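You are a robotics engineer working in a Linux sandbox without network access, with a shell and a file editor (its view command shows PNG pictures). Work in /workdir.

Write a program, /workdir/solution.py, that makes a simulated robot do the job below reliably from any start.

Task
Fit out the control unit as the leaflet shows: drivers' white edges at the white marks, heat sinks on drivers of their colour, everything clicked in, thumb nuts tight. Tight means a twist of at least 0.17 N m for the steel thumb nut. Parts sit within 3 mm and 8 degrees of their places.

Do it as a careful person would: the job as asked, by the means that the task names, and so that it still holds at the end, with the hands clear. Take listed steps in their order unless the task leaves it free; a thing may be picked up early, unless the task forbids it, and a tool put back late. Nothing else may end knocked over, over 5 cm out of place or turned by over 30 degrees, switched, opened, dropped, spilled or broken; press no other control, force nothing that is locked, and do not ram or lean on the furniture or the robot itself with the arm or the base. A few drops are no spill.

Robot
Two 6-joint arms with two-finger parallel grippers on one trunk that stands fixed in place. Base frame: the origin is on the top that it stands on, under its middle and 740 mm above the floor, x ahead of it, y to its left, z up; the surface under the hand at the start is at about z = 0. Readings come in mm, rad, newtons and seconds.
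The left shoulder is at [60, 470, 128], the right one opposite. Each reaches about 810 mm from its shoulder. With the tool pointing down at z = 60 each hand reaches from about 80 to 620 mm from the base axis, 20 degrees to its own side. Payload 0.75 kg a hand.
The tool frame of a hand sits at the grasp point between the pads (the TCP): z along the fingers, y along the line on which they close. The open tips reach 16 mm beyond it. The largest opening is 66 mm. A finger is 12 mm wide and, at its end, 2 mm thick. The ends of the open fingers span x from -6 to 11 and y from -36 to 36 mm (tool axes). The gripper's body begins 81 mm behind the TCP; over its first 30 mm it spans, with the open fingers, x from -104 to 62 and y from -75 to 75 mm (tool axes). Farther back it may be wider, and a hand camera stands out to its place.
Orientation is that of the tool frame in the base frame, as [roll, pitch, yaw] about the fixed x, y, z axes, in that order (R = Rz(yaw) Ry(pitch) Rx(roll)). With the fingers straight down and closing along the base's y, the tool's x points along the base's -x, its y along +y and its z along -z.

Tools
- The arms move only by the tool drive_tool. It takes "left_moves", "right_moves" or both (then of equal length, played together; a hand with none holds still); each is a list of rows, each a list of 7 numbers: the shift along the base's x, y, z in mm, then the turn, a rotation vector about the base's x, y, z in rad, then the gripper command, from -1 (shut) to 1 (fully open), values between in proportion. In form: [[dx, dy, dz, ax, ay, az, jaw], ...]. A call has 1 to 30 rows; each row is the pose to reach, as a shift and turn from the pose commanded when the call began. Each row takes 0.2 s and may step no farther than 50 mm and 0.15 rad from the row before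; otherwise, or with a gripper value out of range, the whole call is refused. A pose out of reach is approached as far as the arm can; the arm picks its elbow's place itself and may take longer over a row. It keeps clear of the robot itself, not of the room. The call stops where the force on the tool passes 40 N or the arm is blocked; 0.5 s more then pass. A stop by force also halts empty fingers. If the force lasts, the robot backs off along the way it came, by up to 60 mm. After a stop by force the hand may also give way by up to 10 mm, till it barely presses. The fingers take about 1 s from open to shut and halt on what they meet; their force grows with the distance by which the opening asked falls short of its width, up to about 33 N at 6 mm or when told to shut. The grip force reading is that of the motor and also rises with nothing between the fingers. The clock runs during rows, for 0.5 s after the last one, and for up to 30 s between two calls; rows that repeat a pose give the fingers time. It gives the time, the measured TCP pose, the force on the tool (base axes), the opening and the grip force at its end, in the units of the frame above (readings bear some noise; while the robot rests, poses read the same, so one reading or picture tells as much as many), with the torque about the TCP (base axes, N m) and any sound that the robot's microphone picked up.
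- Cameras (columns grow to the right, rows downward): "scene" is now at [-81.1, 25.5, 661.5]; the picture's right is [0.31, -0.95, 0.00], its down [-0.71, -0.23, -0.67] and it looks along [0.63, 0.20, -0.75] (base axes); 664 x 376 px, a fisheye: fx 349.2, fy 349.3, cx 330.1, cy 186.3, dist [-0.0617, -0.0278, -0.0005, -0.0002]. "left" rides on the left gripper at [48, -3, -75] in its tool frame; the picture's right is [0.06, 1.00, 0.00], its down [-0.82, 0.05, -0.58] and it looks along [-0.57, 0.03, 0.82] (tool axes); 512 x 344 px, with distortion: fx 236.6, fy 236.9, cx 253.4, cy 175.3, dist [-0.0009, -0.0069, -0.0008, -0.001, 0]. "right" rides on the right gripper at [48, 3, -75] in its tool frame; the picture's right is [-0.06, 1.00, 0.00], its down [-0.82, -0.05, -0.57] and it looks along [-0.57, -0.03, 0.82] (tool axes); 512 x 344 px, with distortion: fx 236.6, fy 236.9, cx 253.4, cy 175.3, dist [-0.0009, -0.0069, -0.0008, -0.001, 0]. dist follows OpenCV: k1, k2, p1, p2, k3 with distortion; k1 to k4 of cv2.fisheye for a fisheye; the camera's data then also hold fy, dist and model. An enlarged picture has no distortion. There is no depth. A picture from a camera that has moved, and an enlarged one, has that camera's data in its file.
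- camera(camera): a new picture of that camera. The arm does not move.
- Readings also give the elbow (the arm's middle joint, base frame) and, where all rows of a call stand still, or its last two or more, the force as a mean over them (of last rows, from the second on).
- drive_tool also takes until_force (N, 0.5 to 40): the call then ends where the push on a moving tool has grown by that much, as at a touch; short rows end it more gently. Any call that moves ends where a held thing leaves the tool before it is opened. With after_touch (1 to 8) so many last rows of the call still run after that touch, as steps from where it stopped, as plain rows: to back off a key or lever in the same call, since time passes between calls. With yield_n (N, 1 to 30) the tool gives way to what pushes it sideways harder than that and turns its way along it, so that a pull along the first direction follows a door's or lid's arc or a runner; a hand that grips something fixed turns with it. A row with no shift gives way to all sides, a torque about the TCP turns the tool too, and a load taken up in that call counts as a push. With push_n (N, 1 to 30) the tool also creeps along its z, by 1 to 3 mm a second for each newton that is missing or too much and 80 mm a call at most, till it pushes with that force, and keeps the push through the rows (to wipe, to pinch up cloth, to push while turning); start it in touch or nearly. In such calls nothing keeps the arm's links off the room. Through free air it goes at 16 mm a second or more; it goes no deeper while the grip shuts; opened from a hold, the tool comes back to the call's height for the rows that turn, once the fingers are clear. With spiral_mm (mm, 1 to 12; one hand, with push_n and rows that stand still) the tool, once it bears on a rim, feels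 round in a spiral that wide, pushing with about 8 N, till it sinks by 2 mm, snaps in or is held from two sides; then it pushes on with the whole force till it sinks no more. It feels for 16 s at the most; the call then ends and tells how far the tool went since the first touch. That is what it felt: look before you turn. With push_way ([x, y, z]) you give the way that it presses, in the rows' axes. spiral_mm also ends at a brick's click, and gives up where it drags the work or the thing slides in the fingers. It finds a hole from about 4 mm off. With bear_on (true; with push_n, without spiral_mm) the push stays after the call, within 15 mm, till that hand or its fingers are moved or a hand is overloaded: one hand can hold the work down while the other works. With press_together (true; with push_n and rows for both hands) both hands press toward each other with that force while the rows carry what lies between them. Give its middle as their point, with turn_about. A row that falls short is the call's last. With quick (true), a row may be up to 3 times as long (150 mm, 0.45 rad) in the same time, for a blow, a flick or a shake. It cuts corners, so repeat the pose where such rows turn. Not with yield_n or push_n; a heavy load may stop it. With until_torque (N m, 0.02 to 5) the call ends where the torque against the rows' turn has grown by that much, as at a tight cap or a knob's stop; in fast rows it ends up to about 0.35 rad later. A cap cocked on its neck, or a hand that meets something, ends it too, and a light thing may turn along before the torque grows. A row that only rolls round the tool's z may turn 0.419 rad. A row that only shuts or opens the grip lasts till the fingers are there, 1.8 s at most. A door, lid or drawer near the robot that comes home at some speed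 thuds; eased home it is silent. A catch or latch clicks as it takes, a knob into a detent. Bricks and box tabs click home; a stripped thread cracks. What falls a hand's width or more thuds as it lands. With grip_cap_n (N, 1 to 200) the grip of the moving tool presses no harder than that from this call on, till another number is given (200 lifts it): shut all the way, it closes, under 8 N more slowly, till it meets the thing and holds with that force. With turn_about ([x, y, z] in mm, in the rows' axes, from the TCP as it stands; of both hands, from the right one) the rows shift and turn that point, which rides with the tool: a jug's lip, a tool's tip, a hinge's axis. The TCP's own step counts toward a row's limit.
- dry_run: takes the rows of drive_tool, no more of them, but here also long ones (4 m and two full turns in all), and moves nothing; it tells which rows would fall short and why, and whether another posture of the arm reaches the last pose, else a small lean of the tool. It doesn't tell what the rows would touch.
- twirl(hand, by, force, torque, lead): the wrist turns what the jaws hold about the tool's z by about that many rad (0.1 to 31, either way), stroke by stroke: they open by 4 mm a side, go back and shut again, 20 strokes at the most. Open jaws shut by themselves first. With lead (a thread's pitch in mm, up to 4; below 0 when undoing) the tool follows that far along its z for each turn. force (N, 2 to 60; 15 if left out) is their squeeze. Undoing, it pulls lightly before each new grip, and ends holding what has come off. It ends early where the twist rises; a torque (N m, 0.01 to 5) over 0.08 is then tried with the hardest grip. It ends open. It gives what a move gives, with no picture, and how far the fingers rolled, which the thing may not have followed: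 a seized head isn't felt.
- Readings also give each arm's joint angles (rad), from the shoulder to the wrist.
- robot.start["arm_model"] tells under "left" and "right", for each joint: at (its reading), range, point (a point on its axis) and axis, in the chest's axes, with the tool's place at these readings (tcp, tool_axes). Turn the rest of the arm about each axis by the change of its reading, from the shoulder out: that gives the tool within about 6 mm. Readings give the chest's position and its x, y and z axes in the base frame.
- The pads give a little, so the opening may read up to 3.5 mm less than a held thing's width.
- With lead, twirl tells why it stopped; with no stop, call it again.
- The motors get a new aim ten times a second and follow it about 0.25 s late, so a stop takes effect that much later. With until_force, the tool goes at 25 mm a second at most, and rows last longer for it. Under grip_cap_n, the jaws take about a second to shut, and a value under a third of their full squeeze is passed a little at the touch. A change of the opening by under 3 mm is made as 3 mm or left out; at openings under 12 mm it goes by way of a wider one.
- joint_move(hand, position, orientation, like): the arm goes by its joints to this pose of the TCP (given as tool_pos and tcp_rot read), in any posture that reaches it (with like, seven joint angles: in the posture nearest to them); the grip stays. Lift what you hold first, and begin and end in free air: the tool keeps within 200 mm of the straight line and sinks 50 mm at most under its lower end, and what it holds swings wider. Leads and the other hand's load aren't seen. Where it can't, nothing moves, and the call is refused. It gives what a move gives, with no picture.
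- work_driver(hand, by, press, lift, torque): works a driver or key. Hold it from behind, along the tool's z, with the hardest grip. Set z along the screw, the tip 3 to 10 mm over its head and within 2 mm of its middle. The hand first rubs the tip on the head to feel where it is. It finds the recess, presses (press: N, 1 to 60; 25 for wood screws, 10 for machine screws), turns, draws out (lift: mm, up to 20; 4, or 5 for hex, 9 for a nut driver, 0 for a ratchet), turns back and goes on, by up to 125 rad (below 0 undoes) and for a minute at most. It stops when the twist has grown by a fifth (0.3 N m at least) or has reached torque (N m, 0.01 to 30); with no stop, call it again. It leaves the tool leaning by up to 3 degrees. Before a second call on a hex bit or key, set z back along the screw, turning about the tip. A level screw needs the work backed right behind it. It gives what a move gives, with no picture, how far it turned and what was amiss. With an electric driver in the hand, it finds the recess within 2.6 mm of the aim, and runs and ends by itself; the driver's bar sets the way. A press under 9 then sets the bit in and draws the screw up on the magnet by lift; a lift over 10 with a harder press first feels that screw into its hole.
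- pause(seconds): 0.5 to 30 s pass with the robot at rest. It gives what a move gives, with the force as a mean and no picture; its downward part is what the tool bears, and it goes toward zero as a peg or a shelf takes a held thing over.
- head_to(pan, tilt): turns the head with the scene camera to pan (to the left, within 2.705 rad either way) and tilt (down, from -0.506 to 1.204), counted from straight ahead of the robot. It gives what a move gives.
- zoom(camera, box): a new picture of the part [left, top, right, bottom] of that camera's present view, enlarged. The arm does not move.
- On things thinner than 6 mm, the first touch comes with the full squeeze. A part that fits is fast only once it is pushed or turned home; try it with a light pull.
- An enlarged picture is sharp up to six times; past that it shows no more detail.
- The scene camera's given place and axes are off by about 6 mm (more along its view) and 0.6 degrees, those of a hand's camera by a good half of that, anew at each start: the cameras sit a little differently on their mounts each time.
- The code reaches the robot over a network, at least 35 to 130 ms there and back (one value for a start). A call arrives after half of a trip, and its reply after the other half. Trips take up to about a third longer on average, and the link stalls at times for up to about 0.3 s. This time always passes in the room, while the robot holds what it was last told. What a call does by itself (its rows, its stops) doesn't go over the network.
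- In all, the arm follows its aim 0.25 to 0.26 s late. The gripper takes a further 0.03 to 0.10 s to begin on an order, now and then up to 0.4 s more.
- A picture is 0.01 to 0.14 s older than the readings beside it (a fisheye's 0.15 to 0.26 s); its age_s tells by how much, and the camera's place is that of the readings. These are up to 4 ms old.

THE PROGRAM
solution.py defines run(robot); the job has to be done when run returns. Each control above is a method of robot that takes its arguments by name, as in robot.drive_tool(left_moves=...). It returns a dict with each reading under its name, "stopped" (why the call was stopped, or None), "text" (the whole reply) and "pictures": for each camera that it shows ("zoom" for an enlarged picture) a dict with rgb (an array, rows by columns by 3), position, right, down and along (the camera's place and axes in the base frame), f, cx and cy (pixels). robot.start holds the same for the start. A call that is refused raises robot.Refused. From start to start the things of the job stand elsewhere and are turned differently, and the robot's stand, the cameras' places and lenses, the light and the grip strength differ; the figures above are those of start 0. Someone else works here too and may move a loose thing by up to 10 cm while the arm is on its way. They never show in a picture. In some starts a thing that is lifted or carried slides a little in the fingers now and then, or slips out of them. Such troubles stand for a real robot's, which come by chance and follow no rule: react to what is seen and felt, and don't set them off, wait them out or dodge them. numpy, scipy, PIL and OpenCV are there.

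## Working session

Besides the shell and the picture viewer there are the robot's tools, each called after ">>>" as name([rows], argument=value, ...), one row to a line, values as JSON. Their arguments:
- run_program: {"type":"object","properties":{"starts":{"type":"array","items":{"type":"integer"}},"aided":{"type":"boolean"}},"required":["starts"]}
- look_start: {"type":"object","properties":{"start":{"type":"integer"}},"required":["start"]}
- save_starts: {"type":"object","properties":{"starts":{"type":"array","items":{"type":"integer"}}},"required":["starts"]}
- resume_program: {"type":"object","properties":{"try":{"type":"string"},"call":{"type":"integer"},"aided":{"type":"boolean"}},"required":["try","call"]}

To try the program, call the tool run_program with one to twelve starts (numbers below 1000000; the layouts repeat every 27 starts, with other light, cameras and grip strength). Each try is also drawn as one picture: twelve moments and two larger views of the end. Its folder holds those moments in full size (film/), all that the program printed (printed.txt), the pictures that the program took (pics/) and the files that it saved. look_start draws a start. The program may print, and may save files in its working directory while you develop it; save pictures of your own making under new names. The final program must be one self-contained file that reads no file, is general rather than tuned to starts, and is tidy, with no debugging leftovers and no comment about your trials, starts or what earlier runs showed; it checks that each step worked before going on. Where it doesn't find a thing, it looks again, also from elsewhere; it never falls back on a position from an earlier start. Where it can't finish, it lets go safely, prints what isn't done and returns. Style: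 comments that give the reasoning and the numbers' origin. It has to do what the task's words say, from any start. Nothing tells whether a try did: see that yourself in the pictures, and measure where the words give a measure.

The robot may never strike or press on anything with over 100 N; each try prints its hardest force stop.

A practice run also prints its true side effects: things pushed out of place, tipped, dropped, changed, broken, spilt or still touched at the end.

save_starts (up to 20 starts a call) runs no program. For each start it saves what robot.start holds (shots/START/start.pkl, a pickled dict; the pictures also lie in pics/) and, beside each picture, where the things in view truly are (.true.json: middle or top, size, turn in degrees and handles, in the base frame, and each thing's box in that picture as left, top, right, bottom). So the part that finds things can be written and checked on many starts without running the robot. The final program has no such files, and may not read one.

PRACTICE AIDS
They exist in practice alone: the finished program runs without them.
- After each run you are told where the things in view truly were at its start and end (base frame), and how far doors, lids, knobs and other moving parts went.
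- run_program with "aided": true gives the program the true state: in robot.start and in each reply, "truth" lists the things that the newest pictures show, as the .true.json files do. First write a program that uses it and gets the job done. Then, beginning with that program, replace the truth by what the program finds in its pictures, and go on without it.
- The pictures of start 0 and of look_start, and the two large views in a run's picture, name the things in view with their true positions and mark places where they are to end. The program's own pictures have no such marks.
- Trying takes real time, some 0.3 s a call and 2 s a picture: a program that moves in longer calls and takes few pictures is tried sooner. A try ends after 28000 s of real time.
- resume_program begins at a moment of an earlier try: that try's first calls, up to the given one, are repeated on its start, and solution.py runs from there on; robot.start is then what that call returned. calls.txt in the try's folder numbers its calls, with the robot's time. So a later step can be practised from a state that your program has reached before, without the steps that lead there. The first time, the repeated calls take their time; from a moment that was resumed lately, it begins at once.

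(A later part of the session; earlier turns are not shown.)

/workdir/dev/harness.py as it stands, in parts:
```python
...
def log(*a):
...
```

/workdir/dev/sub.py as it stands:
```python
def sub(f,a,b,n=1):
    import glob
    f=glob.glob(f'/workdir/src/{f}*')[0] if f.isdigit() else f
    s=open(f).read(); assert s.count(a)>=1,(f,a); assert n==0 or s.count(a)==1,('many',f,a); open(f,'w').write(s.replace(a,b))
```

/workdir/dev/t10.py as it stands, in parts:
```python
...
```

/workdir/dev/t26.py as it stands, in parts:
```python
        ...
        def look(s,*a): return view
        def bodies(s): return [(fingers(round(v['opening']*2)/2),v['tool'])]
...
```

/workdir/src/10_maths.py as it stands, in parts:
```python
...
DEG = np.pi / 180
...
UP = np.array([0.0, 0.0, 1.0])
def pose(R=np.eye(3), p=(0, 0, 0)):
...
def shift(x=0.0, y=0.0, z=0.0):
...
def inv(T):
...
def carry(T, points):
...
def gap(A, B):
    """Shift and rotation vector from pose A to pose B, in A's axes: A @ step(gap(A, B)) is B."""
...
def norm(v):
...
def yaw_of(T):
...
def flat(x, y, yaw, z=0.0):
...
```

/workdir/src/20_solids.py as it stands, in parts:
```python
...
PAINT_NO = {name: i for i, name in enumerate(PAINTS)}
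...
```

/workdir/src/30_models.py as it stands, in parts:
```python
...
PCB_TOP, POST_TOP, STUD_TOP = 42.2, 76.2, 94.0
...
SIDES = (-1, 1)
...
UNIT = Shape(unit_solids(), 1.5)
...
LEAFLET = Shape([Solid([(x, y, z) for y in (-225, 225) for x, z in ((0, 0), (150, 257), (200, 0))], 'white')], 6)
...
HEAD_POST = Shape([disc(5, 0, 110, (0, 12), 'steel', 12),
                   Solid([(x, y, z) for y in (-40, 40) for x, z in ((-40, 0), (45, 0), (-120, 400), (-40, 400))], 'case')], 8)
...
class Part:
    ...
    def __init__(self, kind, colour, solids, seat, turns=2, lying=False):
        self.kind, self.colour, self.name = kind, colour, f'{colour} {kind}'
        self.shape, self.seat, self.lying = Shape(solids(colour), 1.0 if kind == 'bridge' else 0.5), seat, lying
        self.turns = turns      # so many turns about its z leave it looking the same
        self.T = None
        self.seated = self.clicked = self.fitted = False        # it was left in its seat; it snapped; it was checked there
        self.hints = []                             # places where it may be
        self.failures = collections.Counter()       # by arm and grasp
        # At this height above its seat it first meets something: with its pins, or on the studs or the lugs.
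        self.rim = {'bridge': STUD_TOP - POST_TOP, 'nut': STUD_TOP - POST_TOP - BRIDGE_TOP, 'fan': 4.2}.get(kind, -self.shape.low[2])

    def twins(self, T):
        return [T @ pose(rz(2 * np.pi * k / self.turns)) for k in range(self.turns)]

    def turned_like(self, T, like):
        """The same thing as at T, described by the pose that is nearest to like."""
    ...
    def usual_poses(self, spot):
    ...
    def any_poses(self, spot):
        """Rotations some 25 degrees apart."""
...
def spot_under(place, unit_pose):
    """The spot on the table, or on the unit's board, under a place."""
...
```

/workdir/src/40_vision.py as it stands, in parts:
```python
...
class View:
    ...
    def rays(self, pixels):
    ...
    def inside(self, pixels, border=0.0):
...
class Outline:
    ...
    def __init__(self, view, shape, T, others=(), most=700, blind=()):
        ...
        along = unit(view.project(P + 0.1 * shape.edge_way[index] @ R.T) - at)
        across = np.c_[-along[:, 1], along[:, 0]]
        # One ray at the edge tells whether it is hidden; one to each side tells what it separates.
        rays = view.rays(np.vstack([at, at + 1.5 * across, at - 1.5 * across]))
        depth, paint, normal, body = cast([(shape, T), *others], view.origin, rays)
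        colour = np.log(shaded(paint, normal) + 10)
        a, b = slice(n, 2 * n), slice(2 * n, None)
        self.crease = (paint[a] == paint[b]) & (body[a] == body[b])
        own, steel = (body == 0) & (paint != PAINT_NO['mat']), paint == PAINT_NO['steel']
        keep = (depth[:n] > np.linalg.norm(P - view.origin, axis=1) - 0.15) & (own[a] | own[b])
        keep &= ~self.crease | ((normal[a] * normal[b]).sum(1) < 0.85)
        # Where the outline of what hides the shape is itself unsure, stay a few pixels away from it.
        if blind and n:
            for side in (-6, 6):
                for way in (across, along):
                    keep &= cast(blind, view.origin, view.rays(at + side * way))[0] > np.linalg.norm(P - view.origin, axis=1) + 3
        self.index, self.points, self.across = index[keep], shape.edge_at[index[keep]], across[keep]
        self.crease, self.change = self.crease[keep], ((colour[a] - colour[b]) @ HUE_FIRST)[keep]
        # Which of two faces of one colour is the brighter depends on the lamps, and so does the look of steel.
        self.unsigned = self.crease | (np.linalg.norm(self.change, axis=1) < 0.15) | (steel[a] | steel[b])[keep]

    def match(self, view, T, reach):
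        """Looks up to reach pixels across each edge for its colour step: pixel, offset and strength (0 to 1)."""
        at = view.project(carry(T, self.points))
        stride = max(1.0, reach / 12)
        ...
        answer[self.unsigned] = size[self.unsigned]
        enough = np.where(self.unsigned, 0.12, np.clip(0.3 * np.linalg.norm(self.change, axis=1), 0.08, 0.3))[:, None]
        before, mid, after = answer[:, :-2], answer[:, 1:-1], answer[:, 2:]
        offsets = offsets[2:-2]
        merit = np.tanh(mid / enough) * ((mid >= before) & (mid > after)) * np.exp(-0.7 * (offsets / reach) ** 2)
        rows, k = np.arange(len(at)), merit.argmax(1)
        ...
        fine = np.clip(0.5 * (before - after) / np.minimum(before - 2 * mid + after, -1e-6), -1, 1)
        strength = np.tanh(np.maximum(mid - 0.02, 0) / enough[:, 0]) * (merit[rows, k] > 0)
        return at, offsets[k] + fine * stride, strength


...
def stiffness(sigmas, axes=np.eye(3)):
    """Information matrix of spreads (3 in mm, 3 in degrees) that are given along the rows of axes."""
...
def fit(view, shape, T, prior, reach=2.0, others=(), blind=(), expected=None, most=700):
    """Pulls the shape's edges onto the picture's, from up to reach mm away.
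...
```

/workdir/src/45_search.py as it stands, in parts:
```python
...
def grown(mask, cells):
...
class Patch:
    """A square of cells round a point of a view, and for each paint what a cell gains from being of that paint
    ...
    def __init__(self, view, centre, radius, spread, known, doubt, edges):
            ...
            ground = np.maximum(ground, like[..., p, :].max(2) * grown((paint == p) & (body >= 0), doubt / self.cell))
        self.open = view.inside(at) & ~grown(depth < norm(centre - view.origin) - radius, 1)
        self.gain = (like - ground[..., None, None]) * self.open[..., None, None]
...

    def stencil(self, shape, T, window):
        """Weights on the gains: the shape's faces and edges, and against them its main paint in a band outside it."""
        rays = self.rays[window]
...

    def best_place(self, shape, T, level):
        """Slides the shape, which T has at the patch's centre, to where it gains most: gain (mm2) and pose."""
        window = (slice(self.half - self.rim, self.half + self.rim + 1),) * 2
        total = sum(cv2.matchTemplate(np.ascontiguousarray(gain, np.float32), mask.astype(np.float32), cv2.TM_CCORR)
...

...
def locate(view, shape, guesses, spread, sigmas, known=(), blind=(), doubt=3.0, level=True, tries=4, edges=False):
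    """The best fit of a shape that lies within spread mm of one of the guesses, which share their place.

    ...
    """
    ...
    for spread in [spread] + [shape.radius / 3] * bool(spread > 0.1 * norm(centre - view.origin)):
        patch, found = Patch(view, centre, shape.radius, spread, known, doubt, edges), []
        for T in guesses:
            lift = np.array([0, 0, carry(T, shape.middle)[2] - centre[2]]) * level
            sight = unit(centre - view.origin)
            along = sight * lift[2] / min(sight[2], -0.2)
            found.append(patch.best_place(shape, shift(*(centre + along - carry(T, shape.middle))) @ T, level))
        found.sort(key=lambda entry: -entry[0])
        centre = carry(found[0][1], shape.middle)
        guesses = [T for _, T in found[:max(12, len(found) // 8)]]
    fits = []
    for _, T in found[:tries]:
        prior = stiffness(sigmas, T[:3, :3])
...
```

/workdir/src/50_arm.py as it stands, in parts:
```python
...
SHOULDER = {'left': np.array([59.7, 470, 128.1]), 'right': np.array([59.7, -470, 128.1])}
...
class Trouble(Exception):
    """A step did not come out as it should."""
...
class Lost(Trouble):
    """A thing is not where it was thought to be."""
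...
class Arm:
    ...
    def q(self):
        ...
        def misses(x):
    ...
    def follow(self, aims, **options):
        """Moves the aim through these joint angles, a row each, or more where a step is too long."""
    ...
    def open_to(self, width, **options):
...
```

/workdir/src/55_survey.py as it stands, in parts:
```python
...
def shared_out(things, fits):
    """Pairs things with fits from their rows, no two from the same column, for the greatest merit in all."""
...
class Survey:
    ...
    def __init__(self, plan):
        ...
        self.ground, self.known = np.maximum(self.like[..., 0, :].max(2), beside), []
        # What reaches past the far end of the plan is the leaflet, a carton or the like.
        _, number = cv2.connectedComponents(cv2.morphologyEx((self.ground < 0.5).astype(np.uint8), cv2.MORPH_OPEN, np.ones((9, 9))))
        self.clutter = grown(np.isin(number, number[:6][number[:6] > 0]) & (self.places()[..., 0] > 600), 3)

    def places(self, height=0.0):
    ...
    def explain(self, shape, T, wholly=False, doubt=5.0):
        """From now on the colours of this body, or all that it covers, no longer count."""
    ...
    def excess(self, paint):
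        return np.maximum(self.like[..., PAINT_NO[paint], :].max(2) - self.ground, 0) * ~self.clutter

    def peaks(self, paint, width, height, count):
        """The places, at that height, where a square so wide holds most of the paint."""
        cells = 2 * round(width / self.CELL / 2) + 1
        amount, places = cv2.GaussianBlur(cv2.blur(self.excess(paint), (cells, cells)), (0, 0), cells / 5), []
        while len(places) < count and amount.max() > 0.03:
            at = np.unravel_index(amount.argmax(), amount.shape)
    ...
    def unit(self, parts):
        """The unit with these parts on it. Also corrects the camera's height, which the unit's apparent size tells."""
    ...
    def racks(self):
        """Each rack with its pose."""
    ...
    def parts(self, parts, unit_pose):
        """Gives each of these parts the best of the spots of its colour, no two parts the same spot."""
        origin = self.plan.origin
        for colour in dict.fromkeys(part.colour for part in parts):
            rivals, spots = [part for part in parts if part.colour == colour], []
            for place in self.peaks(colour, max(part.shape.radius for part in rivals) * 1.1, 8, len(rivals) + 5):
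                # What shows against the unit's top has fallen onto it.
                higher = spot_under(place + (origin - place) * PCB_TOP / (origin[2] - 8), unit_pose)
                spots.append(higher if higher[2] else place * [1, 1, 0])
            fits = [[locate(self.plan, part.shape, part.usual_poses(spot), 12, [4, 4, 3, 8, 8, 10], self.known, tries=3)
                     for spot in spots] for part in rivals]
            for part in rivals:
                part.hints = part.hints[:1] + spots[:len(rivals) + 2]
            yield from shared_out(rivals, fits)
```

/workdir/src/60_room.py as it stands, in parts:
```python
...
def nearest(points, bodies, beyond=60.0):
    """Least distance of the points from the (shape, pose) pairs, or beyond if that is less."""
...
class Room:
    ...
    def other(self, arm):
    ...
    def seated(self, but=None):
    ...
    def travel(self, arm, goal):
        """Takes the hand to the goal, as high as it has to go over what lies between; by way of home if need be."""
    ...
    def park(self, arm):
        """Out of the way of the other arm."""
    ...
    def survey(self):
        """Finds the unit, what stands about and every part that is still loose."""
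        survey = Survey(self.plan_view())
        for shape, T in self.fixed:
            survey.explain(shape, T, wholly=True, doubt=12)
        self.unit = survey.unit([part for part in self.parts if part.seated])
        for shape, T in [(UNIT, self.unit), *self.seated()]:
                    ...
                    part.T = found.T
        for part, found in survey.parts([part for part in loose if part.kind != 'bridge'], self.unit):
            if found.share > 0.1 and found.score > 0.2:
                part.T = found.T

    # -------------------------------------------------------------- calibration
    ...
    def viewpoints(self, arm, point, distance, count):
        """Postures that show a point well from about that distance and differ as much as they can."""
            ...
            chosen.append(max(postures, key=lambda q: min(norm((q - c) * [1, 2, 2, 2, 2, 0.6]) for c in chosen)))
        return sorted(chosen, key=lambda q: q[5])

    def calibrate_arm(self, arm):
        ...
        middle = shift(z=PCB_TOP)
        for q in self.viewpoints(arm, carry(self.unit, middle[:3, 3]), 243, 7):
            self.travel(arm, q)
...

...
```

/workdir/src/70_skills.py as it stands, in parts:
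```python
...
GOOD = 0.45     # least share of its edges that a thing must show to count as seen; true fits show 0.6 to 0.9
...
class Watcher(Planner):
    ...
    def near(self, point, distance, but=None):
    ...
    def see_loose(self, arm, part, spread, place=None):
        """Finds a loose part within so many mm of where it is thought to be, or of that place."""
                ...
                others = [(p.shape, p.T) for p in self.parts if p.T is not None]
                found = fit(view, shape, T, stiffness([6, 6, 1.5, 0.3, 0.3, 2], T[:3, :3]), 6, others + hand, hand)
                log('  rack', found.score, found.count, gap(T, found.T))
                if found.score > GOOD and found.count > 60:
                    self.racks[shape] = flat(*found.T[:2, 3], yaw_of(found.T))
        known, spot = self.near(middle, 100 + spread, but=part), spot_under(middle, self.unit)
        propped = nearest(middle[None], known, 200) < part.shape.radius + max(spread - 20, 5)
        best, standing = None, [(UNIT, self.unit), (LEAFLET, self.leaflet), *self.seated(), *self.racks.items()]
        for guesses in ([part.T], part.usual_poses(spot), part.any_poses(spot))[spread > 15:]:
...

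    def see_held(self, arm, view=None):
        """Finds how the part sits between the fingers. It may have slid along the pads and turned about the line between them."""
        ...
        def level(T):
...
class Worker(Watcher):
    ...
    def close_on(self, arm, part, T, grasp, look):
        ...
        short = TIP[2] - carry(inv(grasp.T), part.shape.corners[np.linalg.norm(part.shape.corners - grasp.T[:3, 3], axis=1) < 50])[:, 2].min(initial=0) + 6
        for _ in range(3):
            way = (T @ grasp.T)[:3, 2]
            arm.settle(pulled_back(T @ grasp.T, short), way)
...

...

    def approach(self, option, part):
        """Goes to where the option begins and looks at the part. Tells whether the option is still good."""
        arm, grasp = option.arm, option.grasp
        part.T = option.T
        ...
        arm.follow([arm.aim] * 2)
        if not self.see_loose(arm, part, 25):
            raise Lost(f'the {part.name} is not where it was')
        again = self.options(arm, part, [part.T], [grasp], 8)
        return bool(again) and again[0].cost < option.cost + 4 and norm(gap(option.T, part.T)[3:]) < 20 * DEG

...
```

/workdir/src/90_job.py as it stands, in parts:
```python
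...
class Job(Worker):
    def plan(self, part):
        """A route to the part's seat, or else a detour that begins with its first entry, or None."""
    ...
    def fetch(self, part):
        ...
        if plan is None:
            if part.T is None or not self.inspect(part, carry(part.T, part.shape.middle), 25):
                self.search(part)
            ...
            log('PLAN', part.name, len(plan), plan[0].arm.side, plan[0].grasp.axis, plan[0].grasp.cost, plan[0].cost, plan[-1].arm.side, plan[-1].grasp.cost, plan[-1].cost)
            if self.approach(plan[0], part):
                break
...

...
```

View /workdir/m.png

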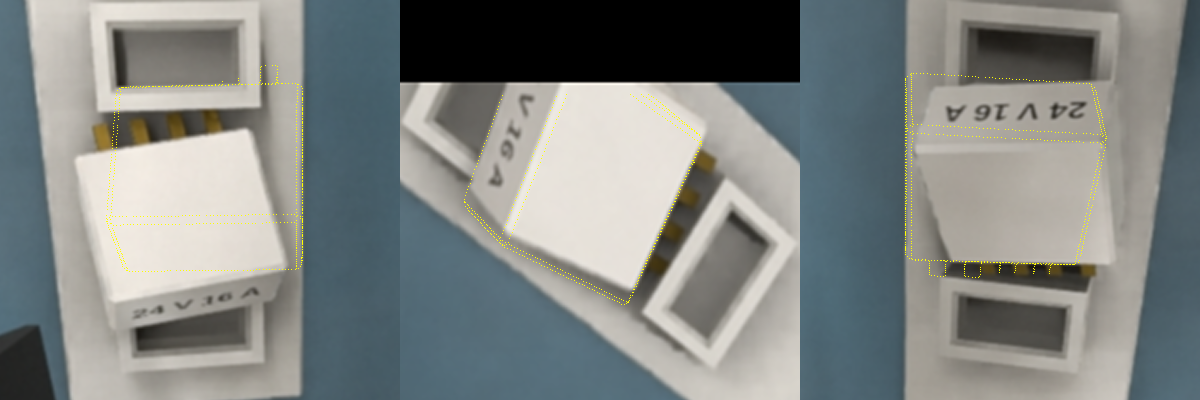

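```bash
cd /workdir && cp -r src /tmp/src_056 && cat > /tmp/e.py <<'EOF'
exec(open('dev/sub.py').read())
sub('40', '''        self.unsigned = self.crease | (np.linalg.norm(self.change, axis=1) < 0.15) | (steel[a] | steel[b])[keep]
''', '''        size = np.linalg.norm(self.change, axis=1)
        self.unsigned = self.crease | (size < 0.15) | (steel[a] | steel[b])[keep]
        # The step that counts as a clear edge. White on white is faint, but it also has the least grain.
        faint = ((paint[a] == PAINT_NO['white']) & (paint[b] == PAINT_NO['white']))[keep]
        self.enough = np.where(faint, 0.04, np.where(self.unsigned, 0.12, np.clip(0.3 * size, 0.08, 0.3)))
''')
sub('40', '''        enough = np.where(self.unsigned, 0.12, np.clip(0.3 * np.linalg.norm(self.change, axis=1), 0.08, 0.3))[:, None]
''', '')
sub('40', "np.tanh(mid / enough) *", "np.tanh(mid / self.enough[:, None]) *")
sub('40', "np.tanh(np.maximum(mid - 0.02, 0) / enough[:, 0])", "np.tanh(np.maximum(mid - np.minimum(0.02, self.enough / 4), 0) / self.enough)")
sub('45', '''        patch, found = Patch(view, centre, shape.radius, spread, known, doubt, edges), []
        for T in guesses:
            lift = np.array([0, 0, carry(T, shape.middle)[2] - centre[2]]) * level
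            sight = unit(centre - view.origin)
            along = sight * lift[2] / min(sight[2], -0.2)
            found.append(patch.best_place(shape, shift(*(centre + along - carry(T, shape.middle))) @ T, level))
        found.sort(key=lambda entry: -entry[0])
        centre = carry(found[0][1], shape.middle)
        guesses = [T for _, T in found[:max(12, len(found) // 8)]]
    fits = []
''', '''        patch = Patch(view, centre, shape.radius, spread, known, doubt, edges)
        found = sorted((patch.best_place(shape, T, level) for T in guesses), key=lambda entry: -entry[0])
        centre = carry(found[0][1], shape.middle)
        guesses = [T for _, T in found[:max(12, len(found) // 8)]]
    # Guesses from all round lie far apart, so the best of them are turned by smaller steps while that gains.
    for k, angle in itertools.product(range(tries), (12, 12, 6)) if len(found) > 30 else ():
        T, middle = found[k][1], shift(*shape.middle)
        turned = [T @ middle @ pose(R(side * angle * DEG)) @ inv(middle) for R in (rx, ry, rz) for side in (-1, 1)]
        found[k] = max([found[k]] + [patch.best_place(shape, T, level) for T in turned], key=lambda entry: entry[0])
    fits = []
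''')
sub('45', '''        """Slides the shape, which T has at the patch's centre, to where it gains most: gain (mm2) and pose."""
''', '''        """Slides the shape from T to where it gains most: gain (mm2) and pose."""
        middle, sight = carry(T, shape.middle), unit(self.centre - self.view.origin)
        T = shift(*(self.centre - middle + level * sight * (middle - self.centre)[2] / min(sight[2], -0.2))) @ T
''')
sub('70', '''                    self.racks[shape] = flat(*found.T[:2, 3], yaw_of(found.T))
''', '''                    self.racks[shape] = found.T
''')
sub('70', '''                found = fit(view, shape, T, stiffness([6, 6, 1.5, 0.3, 0.3, 2], T[:3, :3]), 6, others + hand, hand)
''', '''                level = flat(*T[:2, 3], yaw_of(T))
                found = fit(view, shape, level, stiffness([6, 6, 1.5, 0.3, 0.3, 2], level[:3, :3]), 6, others + hand, hand)
''')
EOF
python3 /tmp/e.py; rm -f m.png; python3 dev/t26.py 056_start1:800:11:25:220,-302,8 056_start1:842:11:25:220,-302,8 056_start1:1122:11:25:220,-302,8 056_start7:329:3:25:346,72,50 2>&1 | cut -c1-150
```

```text
056_start1:800:11:25:220,-302,8
  rack 0.67 250 [ 0.377 -3.082  4.708  0.013  0.002 -0.001]
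  see white relay 24 0.41 0.2 [ 213.226 -301.642    3.88 ] moved [-6.774  0.358 -4.12 ] tilt 4.29
  see white relay 300 0.48 0.25 [ 212.856 -303.497   15.884] moved [-7.144 -1.497  7.884] tilt 33.8
   -> True 2.4 s
056_start1:842:11:25:220,-302,8
  rack 0.78 610 [-2.393 -3.397  4.169  0.013  0.003 -0.   ]
  see white relay 24 0.47 0.16 [ 214.167 -302.113    6.95 ] moved [-5.833 -0.113 -1.05 ] tilt 8.45
  see white relay 300 0.62 0.21 [ 212.6   -303.347   16.243] moved [-7.4   -1.347  8.243] tilt 33.74
   -> True 2.3 s
056_start1:1122:11:25:220,-302,8
  rack 0.66 340 [-0.474 -3.471  5.191  0.012  0.002 -0.   ]
  see white relay 24 0.33 0.09 [ 212.391 -300.295    7.008] moved [-7.609  1.705 -0.992] tilt 5.23
  see white relay 300 0.52 0.18 [ 212.414 -303.139   14.492] moved [-7.586 -1.139  6.492] tilt 28.98
   -> True 2.3 s
056_start7:329:3:25:346,72,50
  see purple driver 24 0.3 0.58 [346.976  71.784  47.9  ] moved [ 0.976 -0.216 -2.1  ] tilt 6.79
  see purple driver 570 0.31 0.9 [346.286  72.841  51.339] moved [0.286 0.841 1.339] tilt 10.42
   -> False 5.3 s
```

View /workdir/m.png

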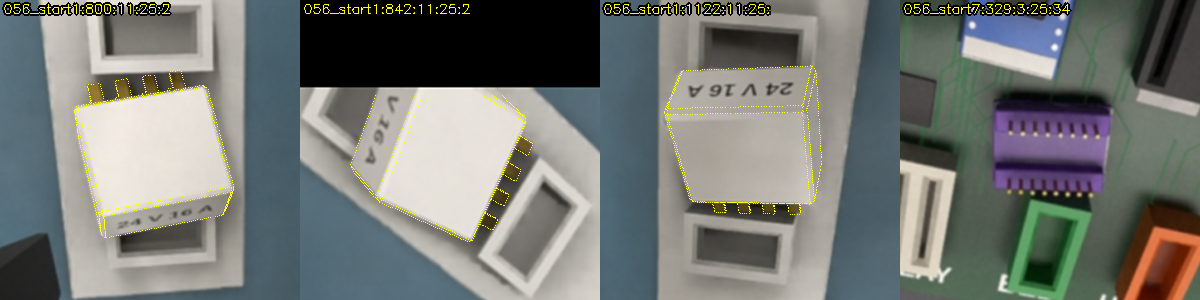

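```bash
cd /workdir && cat > /tmp/e.py <<'EOF'
exec(open('dev/sub.py').read())
sub('40', '''        own, steel = (body == 0) & (paint != PAINT_NO['mat']), paint == PAINT_NO['steel']
''', '''        own, metal = (body == 0) & (paint != PAINT_NO['mat']), np.isin(paint, [PAINT_NO['steel'], PAINT_NO['brass']])
''')
sub('40', "and so does the look of steel.", "and so does the look of metal.")
sub('40', "(steel[a] | steel[b])[keep]", "(metal[a] | metal[b])[keep]")
sub('45', '''    # Guesses from all round lie far apart, so the best of them are turned by smaller steps while that gains.
    for k, angle in itertools.product(range(tries), (12, 12, 6)) if len(found) > 30 else ():
        T, middle = found[k][1], shift(*shape.middle)
        turned = [T @ middle @ pose(R(side * angle * DEG)) @ inv(middle) for R in (rx, ry, rz) for side in (-1, 1)]
        found[k] = max([found[k]] + [patch.best_place(shape, T, level) for T in turned], key=lambda entry: entry[0])
    fits = []
    for _, T in found[:tries]:
''', '''    starts, middle, fits = found[:tries], shift(*shape.middle), []
    # Guesses from all round lie far apart, so the best of them are also turned by smaller steps while that gains.
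    for entry in found[:tries] if tries > 4 else ():
        for angle in (12, 12, 6):
            turned = [entry[1] @ middle @ pose(R(side * angle * DEG)) @ inv(middle) for R in (rx, ry, rz) for side in SIDES]
            entry = max([entry] + [patch.best_place(shape, T, level) for T in turned], key=lambda entry: entry[0])
        starts.append(entry)
    for _, T in starts:
''')
sub('45', '''    def stencil(self, shape, T, window):
''', '''    def spots(self, paints):
        """The two places that hold most of these paints, if that is more than a speck."""
        amount, places = cv2.GaussianBlur(self.gain[..., [PAINT_NO[p] for p in paints], :].max((2, 3)), (0, 0), 4 / self.cell), []
        while len(places) < 2 and amount.max() > 0.12:
            at = np.unravel_index(amount.argmax(), amount.shape)
            places.append(self.view.origin + self.rays[at] * min(self.depth[at], (8 - self.view.origin[2]) / min(self.rays[at][2], -0.1)))
            cv2.circle(amount, (int(at[1]), int(at[0])), int(25 / self.cell), 0, -1)
        return places

    def stencil(self, shape, T, window):
''')
sub('45', '''        self.open = view.inside(at) & ~grown(depth''', '''        self.depth, self.open = depth, view.inside(at) & ~grown(depth''')
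sub('30', '''        self.hints = []                             # places where it may be
''', '''        self.hints, self.missed = [], []            # places where it may be, and where it was looked for in vain
''')
sub('30', '''    def twins(self, T):
''', '''    def misses(self, place):
        return sum(norm((place - missed)[:2]) < 20 for missed in self.missed)

    def twins(self, T):
''')
# survey
sub('55', '''        # What reaches past the far end of the plan is the leaflet, a carton or the like.
        _, number = cv2.connectedComponents(cv2.morphologyEx((self.ground < 0.5).astype(np.uint8), cv2.MORPH_OPEN, np.ones((9, 9))))
        self.clutter = grown(np.isin(number, number[:6][number[:6] > 0]) & (self.places()[..., 0] > 600), 3)
''', '')
sub('55', '''        return np.maximum(self.like[..., PAINT_NO[paint], :].max(2) - self.ground, 0) * ~self.clutter
''', '''        return np.maximum(self.like[..., PAINT_NO[paint], :].max(2) - self.ground, 0)

    def drop_clutter(self):
        """What is still unexplained and wider than any of the small parts is a carton, an arm or the like."""
        rest = cv2.morphologyEx((self.ground < 0.5).astype(np.uint8), cv2.MORPH_CLOSE, np.ones((3, 3)))
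        self.ground = np.maximum(self.ground, grown(cv2.morphologyEx(rest, cv2.MORPH_OPEN, np.ones((25, 25))), 12) & grown(rest, 2))
''')
sub('55', '''        """Gives each of these parts the best of the spots of its colour, no two parts the same spot."""
        origin = self.plan.origin
        for colour in dict.fromkeys(part.colour for part in parts):
            rivals, spots = [part for part in parts if part.colour == colour], []
            for place in self.peaks(colour, max(part.shape.radius for part in rivals) * 1.1, 8, len(rivals) + 5):
                # What shows against the unit's top has fallen onto it.
                higher = spot_under(place + (origin - place) * PCB_TOP / (origin[2] - 8), unit_pose)
                spots.append(higher if higher[2] else place * [1, 1, 0])
            fits = [[locate(self.plan, part.shape, part.usual_poses(spot), 12, [4, 4, 3, 8, 8, 10], self.known, tries=3)
                     for spot in spots] for part in rivals]
            for part in rivals:
                part.hints = part.hints[:1] + spots[:len(rivals) + 2]
            yield from shared_out(rivals, fits)
''', '''        """Gives each of these parts the best of the spots of its colour, no two parts the same spot. What is left over
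        of its colours is a hint, should it not be there."""
        def spots(paint, width, count):
            for place in self.peaks(paint, width, 8, count):
                # What shows against the unit's top has fallen onto it.
                higher = spot_under(place + (self.plan.origin - place) * PCB_TOP / (self.plan.origin[2] - 8), unit_pose)
                yield higher if higher[2] else place * [1, 1, 0]

        # Steel may look white or black, so it comes after those.
        for colour in sorted(dict.fromkeys(part.colour for part in parts), key=lambda colour: colour == 'steel'):
            rivals = [part for part in parts if part.colour == colour]
            places = list(spots(colour, max(part.shape.radius for part in rivals) * 1.1, len(rivals) + 4))
            fits = [[locate(self.plan, part.shape, part.usual_poses(spot), 12, [4, 4, 3, 8, 8, 10], self.known, tries=3)
                     for spot in places] for part in rivals]
            for part, found in shared_out(rivals, fits):
                log('  survey', part.name, found.score, found.share, carry(found.T, part.shape.middle))
                if found.share > 0.1 and found.score > 0.2 and not part.misses(carry(found.T, part.shape.middle)):
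                    part.T = found.T
                    self.explain(part.shape, found.T, wholly=found.share > 0.25, doubt=3)
        for part in parts:
            part.hints = part.hints[:1] + [spot for paint in part.paints for spot in spots(paint, 14, 2)]
''')
sub('30', '''        self.turns = turns ''', '''        self.paints = [colour] + ['brass'] * (kind == 'relay')     # on a rack as white as it is, its pins give it away
        self.turns = turns ''')
sub('60', '''        for shape, T in self.fixed:
            survey.explain(shape, T, wholly=True, doubt=12)
''', '''        for shape, T in self.fixed:
            survey.explain(shape, T, wholly=shape is HEAD_POST, doubt=12)
''')
sub('60', '''        for part, found in survey.parts([part for part in loose if part.kind != 'bridge'], self.unit):
            if found.share > 0.1 and found.score > 0.2:
                part.T = found.T
''', '''        survey.drop_clutter()
        survey.parts([part for part in loose if part.kind != 'bridge'], self.unit)
''')
sub('60', "        return sorted(chosen, key=lambda q: q[5])\n", "        return chosen\n")
sub('60', "for q in self.viewpoints(arm, carry(self.unit, middle[:3, 3]), 243, 7):", "for q in sorted(self.viewpoints(arm, carry(self.unit, middle[:3, 3]), 243, 7), key=lambda q: q[5]):")
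# close looks and the search
s=open('src/70_skills.py').read()
a=s.index("        best, standing = None,"); b=s.index("    def see_held(")
s=s[:a]+'''        best, standing = None, [(UNIT, self.unit), *self.seated(), *self.racks.items()]
        for guesses in ([part.T], part.usual_poses(spot), part.any_poses(spot))[spread > 15:]:
            if best and best.score > (0.68 if propped else 0.55):
                break
            sigmas = [4, 4, 4, 12, 12, 12] if propped or best else [4, 4, 1.5, *[0.1 if part.kind == 'nut' else 1] * 2, 10]
            found = locate(view, part.shape, guesses, spread, sigmas, known, hand, tries=4 + len(guesses) // 50, edges=propped)
            for _ in range(2):
                found.T = fit(view, part.shape, found.T, stiffness(sigmas, found.T[:3, :3]), 1.0, known + hand, hand).T
            still = fit(view, part.shape, found.T, stiffness([0.1] * 6), 0.1, known + hand, hand)
            # A few edges can fit by chance. Nothing hovers, or lies inside the table or another thing, pins aside.
            points = carry(found.T, part.shape.edge_at)
            body, borne = points[part.shape.edge_at[:, 2] >= 0], min(points[:, 2].min(), nearest(points, standing)) < 9
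            found.score = still.score * (still.count > 70 and borne and min(body[:, 2].min() + 3, nearest(body, standing)) > -4.5)
            found.worth = found.score + 0.2 * np.clip(found.share, 0, 1) * (found.score > 0)
            log('  see', part.name, len(guesses), found.score, found.share, carry(found.T, part.shape.middle), 'moved', carry(found.T, part.shape.middle) - middle,
                'tilt', np.arccos(np.abs(found.T[2, :3]).max()) / DEG)
            if best is None or found.worth > best.worth + 0.04:
                best = found
        # A lamp's glare can wash its colours out, so less is asked of a part that shows just where it was seen before.
        T = best.T if part.T is None else part.turned_like(best.T, part.T)
        expected = part.T is not None and norm(carry(T, part.shape.middle) - middle) < 7 and norm(gap(part.T, T)[3:]) < 20 * DEG
        if best.worth < GOOD + (-0.07 if expected else 0.04) or best.share < (-0.05 if expected or best.score > 0.55 else 0.08):
            part.missed.append(middle)
            return False
        part.T = T
        return True

    def look_from(self, place, distance, number):
        """Takes a free hand to where it sees a place from that distance; another number gives another side."""
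        for arm in sorted(self.arms, key=lambda arm: norm(place - SHOULDER[arm.side])):
            postures = [] if arm.held else self.viewpoints(arm, place, distance, 3)
            if postures:
                self.park(self.other(arm))
                arm.open_to(66)
                self.travel(arm, postures[number % len(postures)])
                arm.follow([arm.aim] * 3)
                return arm
        return None

    def inspect(self, part, place, spread=25):
        """Goes and looks for the part within so many mm of a place."""
        place = spot_under(place, self.unit) + [0, 0, 8]
        arm = self.look_from(place, 140 + part.shape.radius + spread, part.misses(place))
        return arm is not None and self.see_loose(arm, part, spread, place)

    def glance(self, part, place):
        """The spots within 120 mm of a place where something unknown has the part's colours."""
        arm = self.look_from(place, 280, len(part.missed) // 8)
        if arm is None:
            return []
        known = self.near(place, 300, but=part) + arm.bodies()
        spots = Patch(arm.look(place, 125), place, 60, 60, known, 7, False).spots(part.paints)
        log('  glance', place, spots)
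        return [spot for spot in spots if nearest(spot[None], [(LEAFLET, self.leaflet), *self.fixed[-1:]]) > 5]

    def search(self, part):
        """Looks for a part that the scene camera has missed: where there are hints of it, then where the arms and the
        unit stand in that camera's way, on the unit and the racks, and at last all over the table."""
        def suspects():
            yield from (hint for hint in part.hints if part.misses(hint) < 2)
            for place in places:
                yield from (spot for spot in self.glance(part, place) if part.misses(spot) < 3)
            yield from (carry(T, (x, 0, 0)) for T in self.racks.values() for x in range(-100, 101, 40))

        part.T, last = None, part.hints[0] if part.hints else np.zeros(3)
        middle = self.unit[:3, 3]
        places = [place * [1, 1, 0] + [100, 0.3 * place[1], 0] for place in SHOULDER.values()]
        places += [middle + 130 * unit(middle), middle + PCB_TOP * UP] + [T[:3, 3] for T in self.racks.values()]
        places += sorted((np.array([x, y, 0.0]) for x in (30, 200, 370, 540) for y in range(-595, 596, 170)), key=lambda place: norm(place - last))
        if not any(self.inspect(part, place) for place in suspects()):
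            raise Trouble(f'the {part.name} is nowhere to be seen')

'''+s[b:]
open('src/70_skills.py','w').write(s)
sub('70', '''    def approach(self, option, part):
        """Goes to where the option begins and looks at the part. Tells whether the option is still good."""
''', '''    def approach(self, option, part, dearer):
        """Goes to where the option begins and looks at the part. Tells whether it is still good, or at most that much dearer."""
''')
sub('70', '''        if not self.see_loose(arm, part, 25):
            raise Lost(f'the {part.name} is not where it was')
''', '''        if not self.see_loose(arm, part, 25):
            part.failures[arm.side, grasp.number] += 1
            raise Lost(f'the {part.name} is not where it was')
''')
sub('70', "again[0].cost < option.cost + 4 and", "again[0].cost < option.cost + dearer and")
sub('90', "        for _ in range(3):\n            if plan is None:", "        for dearer in (4, 8, 20, 20):\n            if plan is None:")
sub('90', "self.approach(plan[0], part):", "self.approach(plan[0], part, dearer):")
sub('90', "carry(part.T, part.shape.middle), 25):", "carry(part.T, part.shape.middle)):")
EOF
python3 /tmp/e.py; grep -n "def shared_out" -A5 src/55_survey.py | head -8; rm -f m.png; python3 dev/t26.py 056_start1:800:11:25:220,-302,8 056_start1:1122:11:25:220,-302,8 056_start7:329:3:25:346,72,50 056_start7:359:3:25:346,72,50 056_start7:440:3:25:346,72,50 056_start8:912:9:25 056_start8:939:9:25 056_start2:183:1:60:436,130,50 2>&1 | cut -c1-150 | grep -v rack
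```

```text
36:def shared_out(things, fits):
37-    """Pairs things with fits from their rows, no two from the same column, for the greatest merit in all."""
38-    rows, columns = linear_sum_assignment(np.array([[merit(found) for found in row] for row in fits]), maximize=True)
39-    return [(things[row], fits[row][column]) for row, column in zip(rows, columns)]
40-
41-
056_start1:800:11:25:220,-302,8
  see white relay 24 0.36 0.2 [ 213.218 -301.492    4.407] moved [-6.782  0.508 -3.593] tilt 6.08
  see white relay 300 0.49 0.25 [ 212.826 -303.519   15.79 ] moved [-7.174 -1.519  7.79 ] tilt 33.83
   -> True 2.4 s
056_start1:1122:11:25:220,-302,8
  see white relay 24 0.28 0.08 [ 212.804 -300.106    6.669] moved [-7.196  1.894 -1.331] tilt 7.35
  see white relay 300 0.53 0.18 [ 212.358 -303.17    14.599] moved [-7.642 -1.17   6.599] tilt 29.08
   -> True 2.3 s
056_start7:329:3:25:346,72,50
  see purple driver 24 0.38 0.58 [347.077  71.776  48.054] moved [ 1.077 -0.224 -1.946] tilt 7.01
  see purple driver 570 0.76 0.89 [345.463  71.791  49.285] moved [-0.537 -0.209 -0.715] tilt 0.88
   -> True 4.7 s
056_start7:359:3:25:346,72,50
  see purple driver 24 0.32 0.58 [349.646  72.164  51.927] moved [3.646 0.164 1.927] tilt 10.0
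  see purple driver 570 0.71 0.96 [344.696  71.975  48.279] moved [-1.304 -0.025 -1.721] tilt 1.32
   -> True 4.6 s
056_start7:440:3:25:346,72,50
  see purple driver 24 0.51 0.57 [346.35   72.844  40.902] moved [ 0.35   0.844 -9.098] tilt 10.52
  see purple driver 570 0.43 0.91 [345.379  72.429  55.664] moved [-0.621  0.429  5.664] tilt 24.2
   -> True 4.5 s
056_start8:912:9:25
  see blue fuse 24 0.68 0.2 [282.476 -14.391   3.633] moved [-0.996 -0.444  0.638] tilt 1.87
   -> True 0.2 s
056_start8:939:9:25
  see blue fuse 24 0.69 0.02 [282.406 -14.836   4.281] moved [-1.067 -0.889  1.286] tilt 2.17
   -> True 0.2 s
056_start2:183:1:60:436,130,50
  see green driver 24 0.0 0.24 [533.5   149.524  49.396] moved [97.5   19.524 -0.604] tilt 6.79
  see green driver 570 0.0 0.54 [536.439 148.144  53.32 ] moved [100.439  18.144   3.32 ] tilt 10.69
   -> False 5.1 s
```

View /workdir/m.png

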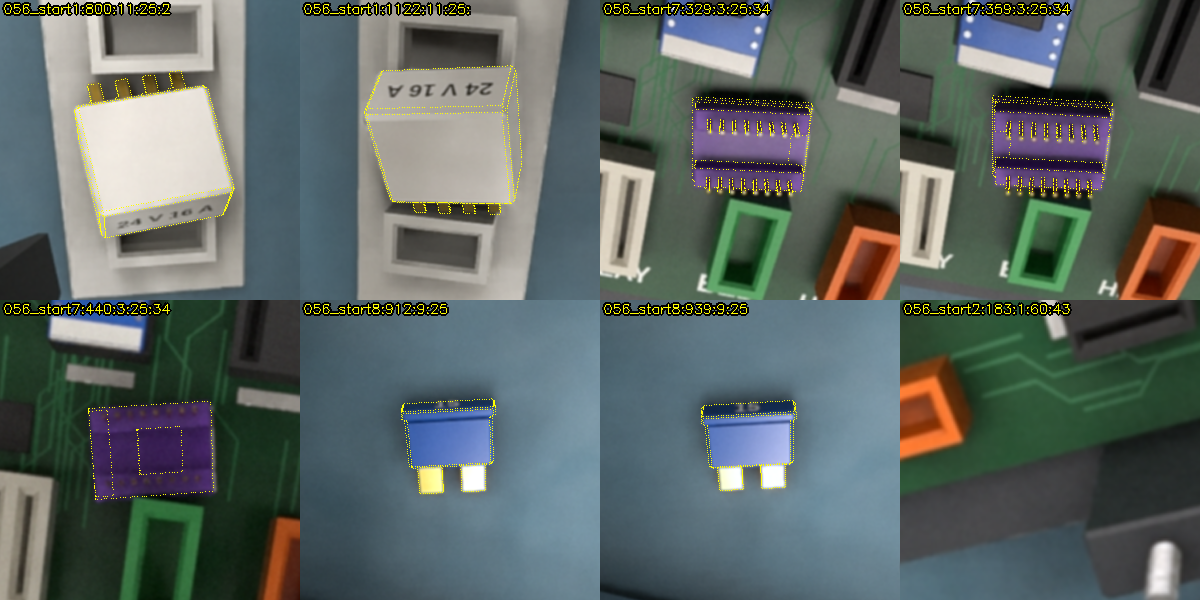

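```bash
cd /workdir; ls; wc -l src/*; ls dev | tr '\n' ' '; ls runs | tail -30 | tr '\n' ' '
```

```text
__pycache__
build.sh
dev
lg.sh
m.png
m2.png
pics
runs
seq.sh
shots
show_truth.py
solution.py
src
start0
    88 src/10_maths.py
   120 src/20_solids.py
   208 src/30_models.py
   174 src/40_vision.py
   145 src/45_search.py
   360 src/50_arm.py
   154 src/55_survey.py
   205 src/60_room.py
   184 src/65_grasps.py
   594 src/70_skills.py
   110 src/90_job.py
  2342 total
an1.py an2.py an3.py an4.py an5.py an6.py base0.py cal.pkl cal1.py cal2.py cal3.pkl cal3.py cal4.py cal5.py cal6.py common.py finger.pkl finger3.pkl geo_blk.py geo_brg.py geo_drv2.py geo_finger.py geo_finger2.py geo_finger3.py geo_finger4.py geo_hand.py geo_leaf.py geo_nut.py geo_parts.py geo_unit.py geo_unit2.py geo_unit3.py harness.py ins.py kin0.py mkstate.py mont.py mv.py ortho.py plot.py reach.py stats.py sub.py t1.py t10.py t11.py t12.py t13.py t14.py t15.py t16.py t17.py t18.py t19.py t2.py t20.py t21.py t22.py t23.py t24.py t25.py t26.py t3.py t4.py t5.py t6.py t7.py t8.py t9.py u_dims.pkl u_init.pkl x_all.py x_brg.py x_data.py x_drv.py x_fric.py x_kick.py x_nut.py x_read.py x_rock.py x_rock2.py x_sag.py x_scan.py x_self.py x_seq.py x_setup.py x_side.py x_spi.py x_stick.py x_survey.py x_twist.py x_wedge.py 047_start1 048_start1 049_start1 050_start12 050_start13 050_start3 050_start5 051_start5 052_start5 053_start5 054_start5 055_start5 056_start0 056_start1 056_start2 056_start4 056_start6 056_start7 056_start8 056_start9 057_start27 057_start28 057_start29 057_start30 057_start31 057_start32 057_start33 057_start34 057_start35 057_start36 
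```

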